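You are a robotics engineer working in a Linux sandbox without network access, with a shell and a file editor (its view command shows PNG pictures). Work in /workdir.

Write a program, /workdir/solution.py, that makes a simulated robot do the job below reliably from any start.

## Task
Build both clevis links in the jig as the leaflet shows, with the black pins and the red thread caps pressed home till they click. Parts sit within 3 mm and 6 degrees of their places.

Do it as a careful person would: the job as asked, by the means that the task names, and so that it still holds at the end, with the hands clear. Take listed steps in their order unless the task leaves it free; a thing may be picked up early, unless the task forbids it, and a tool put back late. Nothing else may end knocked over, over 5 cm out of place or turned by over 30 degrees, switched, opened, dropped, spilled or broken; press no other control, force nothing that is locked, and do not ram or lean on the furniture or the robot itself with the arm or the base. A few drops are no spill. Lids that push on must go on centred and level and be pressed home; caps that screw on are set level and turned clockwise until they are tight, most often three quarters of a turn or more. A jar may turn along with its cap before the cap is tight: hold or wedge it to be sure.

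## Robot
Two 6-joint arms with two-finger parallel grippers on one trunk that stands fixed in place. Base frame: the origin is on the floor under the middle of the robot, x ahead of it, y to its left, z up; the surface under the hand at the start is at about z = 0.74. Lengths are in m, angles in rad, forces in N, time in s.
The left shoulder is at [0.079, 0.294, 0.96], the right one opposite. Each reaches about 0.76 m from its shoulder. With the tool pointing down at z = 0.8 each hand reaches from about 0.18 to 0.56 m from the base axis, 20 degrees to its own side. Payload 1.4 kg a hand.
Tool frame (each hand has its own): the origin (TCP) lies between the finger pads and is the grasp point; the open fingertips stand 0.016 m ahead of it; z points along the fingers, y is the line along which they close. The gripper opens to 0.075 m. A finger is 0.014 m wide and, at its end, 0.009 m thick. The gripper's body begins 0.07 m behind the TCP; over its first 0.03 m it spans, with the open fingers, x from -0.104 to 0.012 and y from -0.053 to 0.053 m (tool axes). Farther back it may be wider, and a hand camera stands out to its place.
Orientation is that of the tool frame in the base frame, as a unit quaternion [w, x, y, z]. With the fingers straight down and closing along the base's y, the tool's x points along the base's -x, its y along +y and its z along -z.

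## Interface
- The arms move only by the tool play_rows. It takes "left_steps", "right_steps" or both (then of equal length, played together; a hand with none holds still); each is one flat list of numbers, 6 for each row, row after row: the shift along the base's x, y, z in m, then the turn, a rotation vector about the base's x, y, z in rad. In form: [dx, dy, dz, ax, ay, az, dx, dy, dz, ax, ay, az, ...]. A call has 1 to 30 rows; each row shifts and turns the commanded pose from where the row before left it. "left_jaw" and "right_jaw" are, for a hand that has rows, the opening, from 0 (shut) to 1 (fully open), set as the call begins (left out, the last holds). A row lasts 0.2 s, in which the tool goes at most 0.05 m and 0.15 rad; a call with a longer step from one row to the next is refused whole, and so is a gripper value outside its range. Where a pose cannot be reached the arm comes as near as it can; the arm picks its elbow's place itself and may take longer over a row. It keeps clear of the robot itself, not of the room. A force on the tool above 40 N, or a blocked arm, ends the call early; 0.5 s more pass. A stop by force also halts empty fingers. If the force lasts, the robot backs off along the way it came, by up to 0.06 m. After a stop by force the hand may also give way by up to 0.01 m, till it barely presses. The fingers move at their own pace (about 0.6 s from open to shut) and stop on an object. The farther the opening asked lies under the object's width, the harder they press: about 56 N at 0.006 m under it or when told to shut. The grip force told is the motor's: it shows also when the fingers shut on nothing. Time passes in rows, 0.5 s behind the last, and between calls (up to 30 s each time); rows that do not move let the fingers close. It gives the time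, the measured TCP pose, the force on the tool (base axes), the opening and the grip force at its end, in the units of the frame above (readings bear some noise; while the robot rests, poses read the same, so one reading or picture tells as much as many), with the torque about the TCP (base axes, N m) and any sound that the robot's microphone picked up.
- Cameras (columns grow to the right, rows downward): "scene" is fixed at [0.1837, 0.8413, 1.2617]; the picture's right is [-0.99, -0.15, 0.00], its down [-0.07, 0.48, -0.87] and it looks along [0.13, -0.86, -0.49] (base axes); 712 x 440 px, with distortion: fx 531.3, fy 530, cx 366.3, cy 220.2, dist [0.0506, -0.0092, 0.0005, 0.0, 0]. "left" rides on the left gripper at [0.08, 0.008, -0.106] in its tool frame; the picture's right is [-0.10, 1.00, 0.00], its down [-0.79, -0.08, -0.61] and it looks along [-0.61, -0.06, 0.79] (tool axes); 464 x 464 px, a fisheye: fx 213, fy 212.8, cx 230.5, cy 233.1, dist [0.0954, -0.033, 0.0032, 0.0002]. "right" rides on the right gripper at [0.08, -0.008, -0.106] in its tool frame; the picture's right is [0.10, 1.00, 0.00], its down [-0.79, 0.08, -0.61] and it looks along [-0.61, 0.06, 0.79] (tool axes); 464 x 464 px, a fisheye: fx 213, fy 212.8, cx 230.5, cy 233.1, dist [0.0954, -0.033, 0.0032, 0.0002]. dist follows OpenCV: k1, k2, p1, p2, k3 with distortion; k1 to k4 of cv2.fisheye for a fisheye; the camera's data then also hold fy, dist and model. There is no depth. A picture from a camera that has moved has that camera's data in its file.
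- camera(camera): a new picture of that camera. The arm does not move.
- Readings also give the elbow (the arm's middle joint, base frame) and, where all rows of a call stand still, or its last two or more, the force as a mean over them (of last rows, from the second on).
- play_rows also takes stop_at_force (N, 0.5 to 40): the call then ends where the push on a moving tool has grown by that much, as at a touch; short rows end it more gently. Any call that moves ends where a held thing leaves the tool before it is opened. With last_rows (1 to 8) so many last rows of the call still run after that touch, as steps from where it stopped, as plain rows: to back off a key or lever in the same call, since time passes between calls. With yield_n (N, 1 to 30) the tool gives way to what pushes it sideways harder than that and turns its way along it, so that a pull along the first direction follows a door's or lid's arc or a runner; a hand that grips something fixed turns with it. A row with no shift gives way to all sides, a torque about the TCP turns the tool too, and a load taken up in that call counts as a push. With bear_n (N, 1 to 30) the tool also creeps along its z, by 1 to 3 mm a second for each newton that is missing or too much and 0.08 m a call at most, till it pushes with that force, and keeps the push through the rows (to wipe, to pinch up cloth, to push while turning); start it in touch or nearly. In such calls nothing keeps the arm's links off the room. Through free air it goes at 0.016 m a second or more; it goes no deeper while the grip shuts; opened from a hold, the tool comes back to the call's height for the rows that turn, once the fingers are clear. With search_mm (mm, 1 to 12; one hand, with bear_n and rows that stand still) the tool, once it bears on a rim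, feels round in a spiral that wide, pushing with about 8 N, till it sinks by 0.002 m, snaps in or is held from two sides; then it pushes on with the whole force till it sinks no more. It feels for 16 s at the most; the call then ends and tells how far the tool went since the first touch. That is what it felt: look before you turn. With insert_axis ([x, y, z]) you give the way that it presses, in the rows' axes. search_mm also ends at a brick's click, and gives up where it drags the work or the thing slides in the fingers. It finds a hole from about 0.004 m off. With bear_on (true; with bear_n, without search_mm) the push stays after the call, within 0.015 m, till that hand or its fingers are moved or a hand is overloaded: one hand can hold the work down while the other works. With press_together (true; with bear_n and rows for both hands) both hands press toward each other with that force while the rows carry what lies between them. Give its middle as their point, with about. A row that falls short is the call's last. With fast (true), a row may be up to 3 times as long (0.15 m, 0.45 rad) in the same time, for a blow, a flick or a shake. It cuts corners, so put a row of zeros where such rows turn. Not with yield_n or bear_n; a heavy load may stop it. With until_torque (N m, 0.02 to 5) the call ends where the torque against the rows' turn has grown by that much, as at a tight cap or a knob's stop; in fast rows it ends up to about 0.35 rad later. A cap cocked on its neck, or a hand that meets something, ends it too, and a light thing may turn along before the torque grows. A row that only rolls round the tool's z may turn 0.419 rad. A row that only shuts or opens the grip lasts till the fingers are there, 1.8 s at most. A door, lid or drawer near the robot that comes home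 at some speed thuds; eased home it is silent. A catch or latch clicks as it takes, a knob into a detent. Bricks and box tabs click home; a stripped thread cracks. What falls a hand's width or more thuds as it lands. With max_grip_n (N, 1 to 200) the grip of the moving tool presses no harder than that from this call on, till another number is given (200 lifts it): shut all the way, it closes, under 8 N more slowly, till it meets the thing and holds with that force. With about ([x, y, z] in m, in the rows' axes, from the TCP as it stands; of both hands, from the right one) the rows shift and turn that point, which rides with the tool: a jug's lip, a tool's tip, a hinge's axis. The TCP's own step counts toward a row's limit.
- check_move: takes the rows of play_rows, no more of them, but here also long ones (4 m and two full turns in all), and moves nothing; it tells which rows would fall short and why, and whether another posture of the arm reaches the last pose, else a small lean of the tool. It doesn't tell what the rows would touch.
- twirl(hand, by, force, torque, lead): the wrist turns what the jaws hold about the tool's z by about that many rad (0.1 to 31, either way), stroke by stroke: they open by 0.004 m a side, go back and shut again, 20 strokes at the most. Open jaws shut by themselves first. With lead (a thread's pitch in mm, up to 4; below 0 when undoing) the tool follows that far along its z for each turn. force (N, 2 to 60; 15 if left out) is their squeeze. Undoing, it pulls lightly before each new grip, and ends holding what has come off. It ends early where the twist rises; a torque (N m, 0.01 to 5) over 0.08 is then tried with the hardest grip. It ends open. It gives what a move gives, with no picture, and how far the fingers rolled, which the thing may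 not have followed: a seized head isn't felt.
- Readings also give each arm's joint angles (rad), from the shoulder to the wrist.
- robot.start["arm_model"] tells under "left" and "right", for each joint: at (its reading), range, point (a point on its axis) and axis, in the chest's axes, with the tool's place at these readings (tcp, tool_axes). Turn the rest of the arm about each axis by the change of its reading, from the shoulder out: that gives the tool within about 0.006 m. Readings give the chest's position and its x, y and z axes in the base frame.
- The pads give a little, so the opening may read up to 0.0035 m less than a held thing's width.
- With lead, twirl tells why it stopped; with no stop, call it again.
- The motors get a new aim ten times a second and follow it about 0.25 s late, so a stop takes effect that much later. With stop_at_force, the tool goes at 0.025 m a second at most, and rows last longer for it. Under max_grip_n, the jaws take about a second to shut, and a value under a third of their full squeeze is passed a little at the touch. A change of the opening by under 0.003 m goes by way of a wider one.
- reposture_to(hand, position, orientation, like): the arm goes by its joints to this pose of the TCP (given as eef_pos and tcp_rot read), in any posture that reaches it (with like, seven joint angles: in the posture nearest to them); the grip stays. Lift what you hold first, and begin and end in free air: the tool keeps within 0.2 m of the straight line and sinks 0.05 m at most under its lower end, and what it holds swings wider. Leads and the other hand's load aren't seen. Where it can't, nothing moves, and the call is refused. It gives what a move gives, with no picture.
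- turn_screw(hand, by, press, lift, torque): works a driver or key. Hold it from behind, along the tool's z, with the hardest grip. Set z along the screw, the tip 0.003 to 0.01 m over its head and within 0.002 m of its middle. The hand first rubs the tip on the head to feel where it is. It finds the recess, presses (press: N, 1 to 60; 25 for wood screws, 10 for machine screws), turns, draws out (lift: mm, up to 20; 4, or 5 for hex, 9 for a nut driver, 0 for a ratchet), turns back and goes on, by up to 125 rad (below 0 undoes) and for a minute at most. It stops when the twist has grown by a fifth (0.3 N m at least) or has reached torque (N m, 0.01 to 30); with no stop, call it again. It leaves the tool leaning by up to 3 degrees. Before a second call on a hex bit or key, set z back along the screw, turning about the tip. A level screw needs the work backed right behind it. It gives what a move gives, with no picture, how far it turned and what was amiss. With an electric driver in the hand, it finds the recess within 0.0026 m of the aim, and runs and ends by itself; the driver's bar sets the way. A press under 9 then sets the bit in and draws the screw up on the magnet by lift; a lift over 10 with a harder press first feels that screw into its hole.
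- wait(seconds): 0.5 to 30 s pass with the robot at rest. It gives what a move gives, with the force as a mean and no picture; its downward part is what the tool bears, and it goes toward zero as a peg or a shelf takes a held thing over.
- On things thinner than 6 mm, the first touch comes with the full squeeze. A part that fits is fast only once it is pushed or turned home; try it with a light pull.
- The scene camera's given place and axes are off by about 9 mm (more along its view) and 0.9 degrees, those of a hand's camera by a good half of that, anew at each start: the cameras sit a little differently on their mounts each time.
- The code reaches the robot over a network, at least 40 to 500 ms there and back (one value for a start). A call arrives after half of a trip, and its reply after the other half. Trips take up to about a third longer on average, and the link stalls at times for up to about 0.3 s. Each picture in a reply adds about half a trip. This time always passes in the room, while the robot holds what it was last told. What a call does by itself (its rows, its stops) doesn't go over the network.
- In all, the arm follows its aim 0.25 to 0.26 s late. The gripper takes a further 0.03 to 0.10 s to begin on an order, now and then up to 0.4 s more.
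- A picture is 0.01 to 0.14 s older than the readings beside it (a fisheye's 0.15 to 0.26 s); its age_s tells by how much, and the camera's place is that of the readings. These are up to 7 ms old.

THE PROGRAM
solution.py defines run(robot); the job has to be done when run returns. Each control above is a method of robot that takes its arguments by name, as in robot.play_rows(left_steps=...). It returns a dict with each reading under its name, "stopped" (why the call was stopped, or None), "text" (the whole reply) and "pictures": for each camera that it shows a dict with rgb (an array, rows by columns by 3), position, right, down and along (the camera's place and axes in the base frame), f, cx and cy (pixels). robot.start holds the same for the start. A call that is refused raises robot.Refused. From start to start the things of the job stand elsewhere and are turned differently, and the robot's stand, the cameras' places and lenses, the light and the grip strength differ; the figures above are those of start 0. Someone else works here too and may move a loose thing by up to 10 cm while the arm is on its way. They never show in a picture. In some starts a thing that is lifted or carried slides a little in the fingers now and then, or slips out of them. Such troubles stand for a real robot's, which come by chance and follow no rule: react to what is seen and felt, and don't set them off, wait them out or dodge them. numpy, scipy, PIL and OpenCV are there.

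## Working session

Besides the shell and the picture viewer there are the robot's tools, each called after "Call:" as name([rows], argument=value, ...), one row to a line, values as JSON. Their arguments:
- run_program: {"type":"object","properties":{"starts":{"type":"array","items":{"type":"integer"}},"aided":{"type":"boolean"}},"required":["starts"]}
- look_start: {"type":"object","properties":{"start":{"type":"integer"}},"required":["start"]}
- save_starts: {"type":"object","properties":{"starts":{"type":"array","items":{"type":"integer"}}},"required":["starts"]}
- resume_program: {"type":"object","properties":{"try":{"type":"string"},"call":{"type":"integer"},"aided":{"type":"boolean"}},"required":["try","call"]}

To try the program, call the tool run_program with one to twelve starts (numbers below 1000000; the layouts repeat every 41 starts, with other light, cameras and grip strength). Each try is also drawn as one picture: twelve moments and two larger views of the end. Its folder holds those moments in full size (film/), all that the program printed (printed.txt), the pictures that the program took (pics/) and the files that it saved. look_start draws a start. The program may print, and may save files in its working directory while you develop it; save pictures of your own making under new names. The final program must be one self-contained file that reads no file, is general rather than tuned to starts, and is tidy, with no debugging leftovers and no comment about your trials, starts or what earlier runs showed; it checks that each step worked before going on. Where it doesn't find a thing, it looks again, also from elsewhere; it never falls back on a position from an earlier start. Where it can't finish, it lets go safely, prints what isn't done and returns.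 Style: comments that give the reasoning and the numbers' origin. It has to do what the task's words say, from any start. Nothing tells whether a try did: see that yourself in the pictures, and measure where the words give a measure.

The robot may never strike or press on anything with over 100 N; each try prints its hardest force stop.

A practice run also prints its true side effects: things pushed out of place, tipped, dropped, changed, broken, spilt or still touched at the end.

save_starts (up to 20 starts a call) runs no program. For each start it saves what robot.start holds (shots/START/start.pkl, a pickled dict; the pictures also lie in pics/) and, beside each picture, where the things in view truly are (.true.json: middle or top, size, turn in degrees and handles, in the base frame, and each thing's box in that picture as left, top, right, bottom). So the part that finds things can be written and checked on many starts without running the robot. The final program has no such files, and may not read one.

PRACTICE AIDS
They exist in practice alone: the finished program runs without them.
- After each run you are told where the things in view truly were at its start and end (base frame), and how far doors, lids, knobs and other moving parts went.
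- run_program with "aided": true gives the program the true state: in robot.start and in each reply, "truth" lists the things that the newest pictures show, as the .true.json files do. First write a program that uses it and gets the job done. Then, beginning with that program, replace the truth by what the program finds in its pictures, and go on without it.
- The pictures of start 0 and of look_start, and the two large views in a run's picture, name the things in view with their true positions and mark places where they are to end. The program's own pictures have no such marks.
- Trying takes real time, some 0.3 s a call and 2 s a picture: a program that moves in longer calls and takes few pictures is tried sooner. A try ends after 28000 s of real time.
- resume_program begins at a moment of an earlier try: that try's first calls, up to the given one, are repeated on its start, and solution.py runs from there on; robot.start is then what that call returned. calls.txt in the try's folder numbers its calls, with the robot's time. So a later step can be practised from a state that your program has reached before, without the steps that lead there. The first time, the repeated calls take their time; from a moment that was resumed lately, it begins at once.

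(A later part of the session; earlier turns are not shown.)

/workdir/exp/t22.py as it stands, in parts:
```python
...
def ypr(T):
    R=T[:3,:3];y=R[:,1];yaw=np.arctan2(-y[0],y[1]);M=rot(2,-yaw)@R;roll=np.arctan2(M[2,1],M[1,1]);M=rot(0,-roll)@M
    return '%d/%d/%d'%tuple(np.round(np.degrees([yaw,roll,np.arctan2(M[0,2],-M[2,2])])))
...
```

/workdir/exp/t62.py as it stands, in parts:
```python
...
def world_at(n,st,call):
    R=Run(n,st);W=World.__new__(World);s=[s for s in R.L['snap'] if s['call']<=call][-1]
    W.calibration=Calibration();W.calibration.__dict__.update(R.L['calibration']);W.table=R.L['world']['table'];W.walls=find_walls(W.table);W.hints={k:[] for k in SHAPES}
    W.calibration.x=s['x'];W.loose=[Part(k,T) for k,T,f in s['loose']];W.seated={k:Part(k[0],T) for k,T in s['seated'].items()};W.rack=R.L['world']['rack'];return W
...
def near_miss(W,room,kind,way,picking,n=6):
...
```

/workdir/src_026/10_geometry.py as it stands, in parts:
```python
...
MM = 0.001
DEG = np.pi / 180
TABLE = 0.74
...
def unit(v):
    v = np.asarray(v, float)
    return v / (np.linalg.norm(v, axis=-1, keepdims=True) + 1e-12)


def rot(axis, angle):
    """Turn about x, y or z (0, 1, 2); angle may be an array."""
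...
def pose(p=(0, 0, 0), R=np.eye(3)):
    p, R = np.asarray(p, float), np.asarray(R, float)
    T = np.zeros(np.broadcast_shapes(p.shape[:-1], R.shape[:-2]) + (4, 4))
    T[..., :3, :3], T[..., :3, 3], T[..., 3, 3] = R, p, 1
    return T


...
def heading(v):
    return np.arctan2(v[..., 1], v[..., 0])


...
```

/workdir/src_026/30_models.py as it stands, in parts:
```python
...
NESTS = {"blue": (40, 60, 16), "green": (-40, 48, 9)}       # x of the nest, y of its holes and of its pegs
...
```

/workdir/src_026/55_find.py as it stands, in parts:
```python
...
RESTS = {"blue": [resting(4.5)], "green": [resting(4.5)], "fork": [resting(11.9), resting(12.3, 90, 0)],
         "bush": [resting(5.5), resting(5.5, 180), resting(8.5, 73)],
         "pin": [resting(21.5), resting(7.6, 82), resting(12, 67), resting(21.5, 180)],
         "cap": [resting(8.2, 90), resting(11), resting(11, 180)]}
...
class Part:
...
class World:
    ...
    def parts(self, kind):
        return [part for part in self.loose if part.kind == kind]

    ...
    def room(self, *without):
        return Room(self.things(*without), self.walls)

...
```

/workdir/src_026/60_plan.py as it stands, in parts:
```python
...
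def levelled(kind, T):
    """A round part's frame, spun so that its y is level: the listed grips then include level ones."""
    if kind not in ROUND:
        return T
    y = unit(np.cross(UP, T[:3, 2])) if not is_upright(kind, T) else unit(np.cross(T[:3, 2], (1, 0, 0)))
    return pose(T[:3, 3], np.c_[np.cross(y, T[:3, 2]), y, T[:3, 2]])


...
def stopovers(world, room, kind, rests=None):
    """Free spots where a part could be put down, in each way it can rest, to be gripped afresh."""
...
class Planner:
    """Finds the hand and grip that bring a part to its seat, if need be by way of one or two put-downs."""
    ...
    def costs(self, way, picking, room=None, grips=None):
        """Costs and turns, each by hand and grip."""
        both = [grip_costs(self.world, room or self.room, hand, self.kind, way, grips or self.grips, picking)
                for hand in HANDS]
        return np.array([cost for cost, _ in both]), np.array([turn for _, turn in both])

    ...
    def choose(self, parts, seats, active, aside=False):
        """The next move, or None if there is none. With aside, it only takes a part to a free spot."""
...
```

View /workdir/v/a.png

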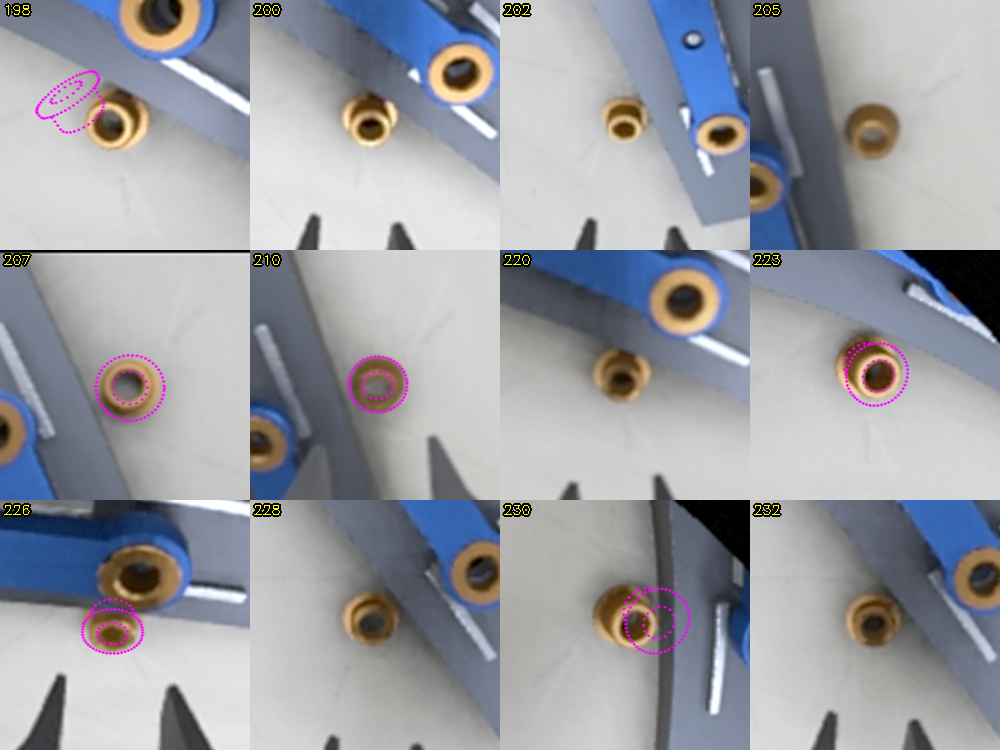

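```bash
cd /workdir; export OMP_NUM_THREADS=1; sed -i 's/W.hints={k:\[\] for k in SHAPES}$/W.hints={k:[] for k in SHAPES};W.misses=[]/' exp/t62.py; python3 - <<'E'
exec(open('/workdir/exp/t62.py').read())
W=world_at(26,135,236)
b=W.parts('bush')[0];print(b.T)
seat=('bush','blue',-1)
for shift in ((0,0,0),(0.08,0.03,0)):
    b.T=levelled('bush',pose(shift)@b.T)
    P=Planner(W,'bush');room=W.room(b)
    take=P.costs([b.T],True,room)[0];g=P.grips
    tilt=np.arctan2(-g.G[:,2,0],-g.G[:,2,2])/DEG
    print('take',[(int(round(tilt[j])),round(g.width[j]/MM,1),take[:,j].round(1)) for j in range(len(tilt)) if np.isfinite(take[:,j].min())])
    m=P.choose([b],[seat],'right');print(m and (m.hand,m.cost,m.place.way[-1].round(2),ypr(b.T@m.G)))
    if not m: near_miss(W,room,'bush',[b.T],True,4)
places=stopovers(W,room,'bush')
for p in places[::4]:
    put=P.costs(p.way,False,room)[0].min(0);tk=P.costs(p.way[-1:],True,room)[0].min(0)
    print(p.way[-1][:3,3],p.way[-1][2,2].round(2),'put',[(int(round(tilt[j])),int(g.width[j]/MM)) for j in range(len(tilt)) if np.isfinite(put[j])],'take',[(int(round(tilt[j])),int(g.width[j]/MM)) for j in range(len(tilt)) if np.isfinite(tk[j])])
E
```

```text
[[ 1.    0.    0.    0.38]
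 [-0.   -1.    0.01  0.01]
 [ 0.   -0.01 -1.    0.75]
 [ 0.    0.    0.    1.  ]]
take [(-135, np.float64(14.8), array([1.4, 1.4])), (-150, np.float64(14.8), array([0.4, 0.4])), (-165, np.float64(14.8), array([0.2, 0.2])), (180, np.float64(14.8), array([0., 0.]))]
None
left slack elbow robot tight wide
   -10/1/15 w15 lean 15 [ 87.5 117.5  73.2   5.3  56.1] [3 3 3 0 0] [ 3.3 -0.  17. ]
   10/1/30 w15 lean 30 [105.   97.8  45.8   5.3  36.1] [3 3 3 0 0] [ 6.2  0.  16.4]
   -10/1/30 w15 lean 30 [113.5  83.1  45.8   5.3  36.3] [3 3 3 0 0] [ 6.2 -0.  16.4]
   0/1/30 w15 lean 30 [111.5  89.6  46.4   5.3  36.1] [3 3 3 0 0] [ 6.2 -0.  16.4]
right slack elbow robot tight wide
   -10/1/15 w15 lean 15 [ 82.5 121.9  73.2   5.3  56.1] [3 0 3 0 0] [ 3.3 -0.  17. ]
   10/1/30 w15 lean 30 [114.   83.6  45.8   5.3  36.1] [3 3 3 0 0] [ 6.2  0.  16.4]
   -10/1/30 w15 lean 30 [103.8  98.6  45.8   5.3  36.3] [3 3 3 0 0] [ 6.2 -0.  16.4]
   0/1/30 w15 lean 30 [118.3  90.3  46.4   5.3  36.1] [3 3 3 0 0] [ 6.2 -0.  16.4]
take [(-135, np.float64(14.8), array([0.7, 0.7])), (150, np.float64(14.8), array([0.6, 0.4])), (-150, np.float64(14.8), array([0.4, 0.4])), (165, np.float64(14.8), array([0.1, 0.1])), (-165, np.float64(14.8), array([0.1, 0.1])), (180, np.float64(14.8), array([0., 0.]))]
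None
left slack elbow robot tight wide
   -90/0/14 w15 lean 14 [ 62.3 155.  241.    5.5  85.3] [3 0 3 0 0] [ 3.3  0.  17. ]
   -100/0/14 w15 lean 14 [ 56.1 157.8 233.    5.5  85.6] [3 0 0 0 0] [ 3.3  0.  17. ]
   80/0/-14 w15 lean 14 [ 23.9 137.9 248.5   5.5  38.9] [0 0 0 0 0] [-3.3  0.  17. ]
   -90/0/29 w15 lean 29 [ 88.4 128.4 241.    5.5  48.8] [3 3 3 0 0] [ 6.2 -0.  16.4]
right slack elbow robot tight wide
   90/0/46 w15 lean 46 [ 82.2 117.3 241.    5.5  28.8] [3 3 3 0 0] [ 6.5 -0.  16.5]
   90/0/31 w15 lean 31 [ 80.4 144.5 241.    5.5  64.3] [2 3 3 0 0] [ 6.2 -0.  16.4]
   80/0/46 w15 lean 46 [ 92.1 102.2 230.4   5.5  28.8] [3 3 3 0 0] [ 6.5  0.  16.5]
   80/0/31 w15 lean 31 [ 89.1 134.2 235.4   5.5  64.3] [2 3 3 0 0] [ 6.2 -0.  16.4]
[0.42 0.   0.75] 1.0 put [(0, 20), (10, 20), (-10, 20), (-10, 20), (20, 20), (-20, 20), (-20, 20), (30, 20), (-30, 20), (-30, 20), (38, 20), (-38, 20), (-38, 20), (44, 20), (50, 20)] take [(0, 20), (10, 20), (-10, 20), (-10, 20), (20, 20), (-20, 20), (-20, 20), (30, 20), (-30, 20), (-30, 20), (38, 20), (-38, 20), (-38, 20), (44, 20), (50, 20)]
[0.42 0.   0.75] 0.09 put [(68, 14), (78, 20), (78, 14), (90, 20), (90, 14), (105, 20), (105, 14), (120, 20), (120, 14)] take [(68, 14), (78, 20), (78, 14), (90, 20), (90, 14), (105, 20), (105, 14), (120, 20), (120, 14)]
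[0.42 0.   0.75] 0.09 put [(-60, 14), (68, 20), (68, 14), (-68, 20), (-68, 14), (78, 20), (78, 14), (-78, 20), (-78, 14), (90, 20), (90, 14), (-90, 20), (-90, 14), (105, 20), (105, 14), (-105, 20), (120, 20), (120, 14)] take [(68, 20), (68, 14), (-68, 20), (-68, 14), (78, 20), (78, 14), (-78, 20), (-78, 14), (90, 20), (90, 14), (-90, 20), (-90, 14), (105, 20), (105, 14), (-105, 20), (120, 20), (120, 14)]
[0.42 0.   0.75] 0.09 put [(-38, 20), (-38, 20), (-44, 20), (-44, 20), (-50, 20), (55, 20), (-55, 20), (60, 20), (-60, 20), (-60, 14), (68, 20), (68, 14), (-68, 20), (-68, 14), (78, 20), (78, 14), (-78, 20), (-78, 14), (90, 20), (90, 14), (-90, 20), (-90, 14), (105, 20), (105, 14), (-105, 20), (-105, 14), (120, 20), (120, 14)] take [(-38, 20), (-38, 20), (-44, 20), (-44, 20), (-50, 20), (55, 20), (-55, 20), (60, 20), (-60, 20), (-60, 14), (68, 20), (68, 14), (-68, 20), (-68, 14), (78, 20), (78, 14), (-78, 20), (-78, 14), (90, 20), (90, 14), (-90, 20), (-90, 14), (105, 20), (105, 14), (-105, 20), (-105, 14), (120, 20), (120, 14)]
[0.42 0.   0.75] 0.09 put [(-44, 20), (-44, 20), (-50, 20), (-55, 20), (-60, 20), (-60, 14), (68, 14), (-68, 20), (-68, 14), (78, 20), (78, 14), (-78, 20), (-78, 14), (90, 20), (90, 14), (-90, 20), (-90, 14), (105, 20), (105, 14), (120, 20), (120, 14), (135, 20), (135, 14)] take [(-44, 20), (-44, 20), (-50, 20), (-55, 20), (-60, 20), (-60, 14), (68, 14), (-68, 20), (-68, 14), (78, 20), (78, 14), (-78, 20), (-78, 14), (90, 20), (90, 14), (-90, 20), (-90, 14), (105, 20), (105, 14), (120, 20), (120, 14), (135, 20), (135, 14)]
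[0.42 0.   0.75] 0.09 put [(-44, 20), (-44, 20), (-50, 20), (-55, 20), (60, 20), (-60, 20), (-60, 14), (68, 20), (68, 14), (-68, 20), (-68, 14), (78, 20), (78, 14), (-78, 20), (-78, 14), (90, 20), (90, 14), (-90, 20), (-90, 14), (105, 20), (105, 14), (-105, 20), (-105, 14), (120, 20), (120, 14), (135, 20), (135, 14)] take [(-44, 20), (-44, 20), (-50, 20), (-55, 20), (60, 20), (-60, 20), (-60, 14), (68, 20), (68, 14), (-68, 20), (-68, 14), (78, 20), (78, 14), (-78, 20), (-78, 14), (90, 20), (90, 14), (-90, 20), (-90, 14), (105, 20), (105, 14), (-105, 20), (-105, 14), (120, 20), (120, 14), (135, 20), (135, 14)]
[0.42 0.   0.75] 0.09 put [(-38, 20), (-38, 20), (-44, 20), (-44, 20), (-50, 20), (-55, 20), (-60, 20), (-60, 14), (68, 20), (68, 14), (-68, 20), (-68, 14), (78, 20), (78, 14), (-78, 20), (-78, 14), (90, 20), (90, 14), (-90, 20), (-90, 14), (105, 20), (105, 14), (-105, 20), (-105, 14)] take [(-38, 20), (-38, 20), (-44, 20), (-44, 20), (-50, 20), (-55, 20), (-60, 20), (-60, 14), (68, 20), (68, 14), (-68, 20), (-68, 14), (78, 20), (78, 14), (-78, 20), (-78, 14), (90, 20), (90, 14), (-90, 20), (-90, 14), (105, 20), (105, 14), (-105, 20), (-105, 14)]
[0.42 0.   0.75] 0.09 put [(-44, 20), (-44, 20), (-50, 20), (-55, 20), (-60, 20), (-60, 14), (-68, 20), (-68, 14), (-78, 20), (-78, 14), (-90, 20), (-90, 14)] take [(-44, 20), (-44, 20), (-50, 20), (-55, 20), (-60, 20), (-60, 14), (-68, 20), (-68, 14), (-78, 20), (-78, 14), (-90, 20), (-90, 14)]
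[0.42 0.   0.75] 0.09 put [(-44, 20), (-44, 20), (-50, 20), (-55, 20), (-60, 20), (-60, 14), (68, 20), (68, 14), (-68, 20), (-68, 14), (78, 20), (78, 14), (-78, 20), (-78, 14), (90, 20), (90, 14), (-90, 20), (-90, 14), (105, 20), (105, 14), (-105, 20), (-105, 14)] take [(-44, 20), (-44, 20), (-50, 20), (-55, 20), (-60, 20), (-60, 14), (68, 20), (68, 14), (-68, 20), (-68, 14), (78, 20), (78, 14), (-78, 20), (-78, 14), (90, 20), (90, 14), (-90, 20), (-90, 14), (105, 20), (105, 14), (-105, 20), (-105, 14)]
[0.42 0.   0.75] 0.09 put [(-44, 20), (-44, 20), (-50, 20), (-55, 20), (-60, 20), (-60, 14), (68, 20), (68, 14), (-68, 20), (-68, 14), (78, 20), (78, 14), (-78, 20), (-78, 14), (90, 20), (90, 14), (-90, 20), (-90, 14), (105, 20), (105, 14), (-105, 20), (-105, 14), (120, 20), (120, 14), (135, 20), (135, 14)] take [(-44, 20), (-44, 20), (-50, 20), (-55, 20), (-60, 20), (-60, 14), (68, 20), (68, 14), (-68, 20), (-68, 14), (78, 20), (78, 14), (-78, 20), (-78, 14), (90, 20), (90, 14), (-90, 20), (-90, 14), (105, 20), (105, 14), (-105, 20), (-105, 14), (120, 20), (120, 14), (135, 20), (135, 14)]
[0.42 0.   0.75] 0.09 put [(-38, 20), (-38, 20), (-44, 20), (-44, 20), (-50, 20), (-55, 20), (-60, 20), (-60, 14), (68, 14), (-68, 20), (-68, 14), (78, 20), (78, 14), (-78, 20), (-78, 14), (90, 20), (90, 14), (-90, 20), (-90, 14), (105, 20), (105, 14), (120, 20), (120, 14)] take [(-38, 20), (-38, 20), (-44, 20), (-44, 20), (-50, 20), (-55, 20), (-60, 20), (-60, 14), (68, 14), (-68, 20), (-68, 14), (78, 20), (78, 14), (-78, 20), (-78, 14), (90, 20), (90, 14), (-90, 20), (-90, 14), (105, 20), (105, 14), (120, 20), (120, 14)]
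[0.42 0.   0.75] 0.09 put [(-38, 20), (-38, 20), (-44, 20), (-44, 20), (-50, 20), (55, 20), (-55, 20), (60, 20), (-60, 20), (-60, 14), (68, 20), (68, 14), (-68, 20), (-68, 14), (78, 20), (78, 14), (-78, 20), (-78, 14), (90, 20), (90, 14), (-90, 20), (-90, 14), (105, 20), (105, 14), (-105, 20), (-105, 14), (120, 20), (120, 14)] take [(-38, 20), (-38, 20), (-44, 20), (-44, 20), (-50, 20), (55, 20), (-55, 20), (60, 20), (-60, 20), (-60, 14), (68, 20), (68, 14), (-68, 20), (-68, 14), (78, 20), (78, 14), (-78, 20), (-78, 14), (90, 20), (90, 14), (-90, 20), (-90, 14), (105, 20), (105, 14), (-105, 20), (-105, 14), (120, 20), (120, 14)]
[0.42 0.   0.75] 0.09 put [(-60, 14), (68, 20), (68, 14), (-68, 20), (-68, 14), (78, 20), (78, 14), (-78, 20), (-78, 14), (90, 20), (90, 14), (-90, 20), (-90, 14), (105, 20), (105, 14), (120, 20), (120, 14), (135, 20)] take [(68, 20), (68, 14), (-68, 20), (-68, 14), (78, 20), (78, 14), (-78, 20), (-78, 14), (90, 20), (90, 14), (-90, 20), (-90, 14), (105, 20), (105, 14), (120, 20), (120, 14), (135, 20)]
```

```bash
cd /workdir; export OMP_NUM_THREADS=1; cat > exp/t70.py <<'E'
# every kind x rest x some places: does the planner get it to the seat?
exec(open('/workdir/exp/t62.py').read())
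W=world_at(26,135,236);W.loose=[];rng=np.random.default_rng(1)
for kind in sys.argv[1:]:
    seat=(kind,kind,0) if kind in NESTS else (kind,'blue',-1)
    for ri,rest in enumerate(RESTS[kind]):
        if kind=='pin' and ri==2: continue
        for p in ((.45,.1,TABLE),(.3,-.3,TABLE),(.6,.25,TABLE),(.3,.06,.752)):
            part=Part(kind,pose(p,rot(2,rng.uniform(0,6.28)))@rest);W.loose=[part];out=[]
            for k in range(5):
                m=Planner(W,kind).choose([part],[seat],'right')
                if not m: out.append('NONE');break
                end=m.place.way[-1]@m.turn
                out.append('%s%s c%.1f w%d %s>%s'%(m.hand[0],'R'*m.rough,m.cost,m.width/MM,ypr(part.T@m.G),ypr(end@m.G)))
                if m.place.seat: break
                part.T=end
                if kind=='bush' and abs(end[2,2])<.9:
                    a=unit(end[:3,2]*(1,1,0));part.T=pose(np.r_[end[:2,3],TABLE],rot(2,heading(a)))@RESTS['bush'][2]
            print(kind,ri,p[:2],' | '.join(out),flush=True)
E
(python3 exp/t70.py bush cap > /tmp/a.txt &  python3 exp/t70.py pin fork > /tmp/b.txt; wait); cat /tmp/a.txt /tmp/b.txt
```

```text
bush 0 (0.45, 0.1) l c0.3 w20 0/0/0>40/0/0
bush 0 (0.3, -0.3) r c0.0 w20 0/0/0>-60/0/0
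bush 0 (0.6, 0.25) l c30.7 w20 -120/0/-10>-160/0/-10
bush 0 (0.3, 0.06) r c0.0 w20 0/0/0>-60/0/0
bush 1 (0.45, 0.1) NONE
bush 1 (0.3, -0.3) NONE
bush 1 (0.6, 0.25) NONE
bush 1 (0.3, 0.06) NONE
bush 2 (0.45, 0.1) r c3.1 w20 18/0/35>-70/0/-38 | r c0.0 w20 0/0/0>-60/0/0
bush 2 (0.3, -0.3) r c3.2 w20 10/0/-23>90/0/50 | r c0.0 w20 0/0/0>-60/0/0
bush 2 (0.6, 0.25) l c38.9 w20 -86/10/5>60/0/-7 | l c3.4 w20 -120/0/35>60/0/-38 | r c0.0 w20 0/0/0>-60/0/0
bush 2 (0.3, 0.06) r c8.4 w20 14/0/-5>-60/0/7 | l c3.3 w20 -60/0/53>-160/0/-20
cap 0 (0.45, 0.1) r c0.5 w16 -61/10/0>90/0/0
cap 0 (0.3, -0.3) r c0.2 w16 104/0/0>90/0/0
cap 0 (0.6, 0.25) l c31.8 w21 19/0/20>180/0/-10
cap 0 (0.3, 0.06) r c0.0 w16 -17/0/0>90/0/0
cap 1 (0.45, 0.1) r c1.7 w16 80/0/50>-90/0/-40
cap 1 (0.3, -0.3) r c2.3 w16 -100/0/-38>90/0/52
cap 1 (0.6, 0.25) l c36.4 w16 -120/0/-10>-120/0/-10 | r c1.6 w16 -70/0/-38>90/0/52
cap 1 (0.3, 0.06) r c1.5 w16 130/0/55>-90/0/-35
cap 2 (0.45, 0.1) NONE
cap 2 (0.3, -0.3) NONE
cap 2 (0.6, 0.25) NONE
cap 2 (0.3, 0.06) l c12.2 w16 90/0/-45>-90/0/45
pin 0 (0.45, 0.1) l c0.4 w17 50/0/-10>50/0/-10
pin 0 (0.3, -0.3) r c0.0 w17 0/0/0>-70/0/0
pin 0 (0.6, 0.25) l c30.8 w17 -120/0/-10>50/0/-10
pin 0 (0.3, 0.06) r c0.0 w17 0/0/0>-70/0/0
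pin 1 (0.45, 0.1) l c1.6 w17 -68/0/44>50/0/-38
pin 1 (0.3, -0.3) r c5.3 w17 -28/0/4>-60/0/4 | l c1.6 w17 -60/0/44>50/0/-38
pin 1 (0.6, 0.25) l c36.7 w17 -61/10/8>-120/0/8 | r c1.3 w17 60/0/38>-90/0/-44
pin 1 (0.3, 0.06) r c5.3 w17 -33/0/4>-60/0/4 | l c1.6 w17 -60/0/44>50/0/-38
pin 3 (0.45, 0.1) r c17.9 w9 -70/0/-45>90/0/53 | l c1.6 w17 -90/0/44>50/0/-38
pin 3 (0.3, -0.3) r c17.7 w9 -60/0/-45>90/0/53 | l c1.6 w17 -90/0/44>50/0/-38
pin 3 (0.6, 0.25) l c48.0 w9 -120/0/-45>-120/0/53 | r c1.3 w17 60/0/38>-90/0/-44
pin 3 (0.3, 0.06) l c17.8 w9 70/0/-45>-120/0/53 | r c1.3 w17 60/0/38>-90/0/-44
fork 0 (0.45, 0.1) r c2.1 w11 119/-20/0>-90/-20/0
fork 0 (0.3, -0.3) r c0.1 w24 104/0/0>90/0/0
fork 0 (0.6, 0.25) l c5.1 w11 109/0/-35>60/0/-35 | l c1.0 w24 60/0/20>-90/0/20
fork 0 (0.3, 0.06) r c0.0 w24 -17/0/0>90/0/0
fork 1 (0.45, 0.1) NONE
fork 1 (0.3, -0.3) NONE
fork 1 (0.6, 0.25) NONE
fork 1 (0.3, 0.06) NONE
```

```bash
cd /workdir && wc -l src/*.py
```

```text
   171 src/10_geometry.py
   278 src/20_vision.py
   118 src/30_models.py
   110 src/35_calibration.py
    72 src/40_room.py
   235 src/45_arm.py
   136 src/50_scene.py
   354 src/55_find.py
   357 src/60_plan.py
   142 src/65_look.py
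   180 src/70_skills.py
   318 src/75_fit.py
   162 src/80_job.py
    11 src/90_run.py
  2644 total
```

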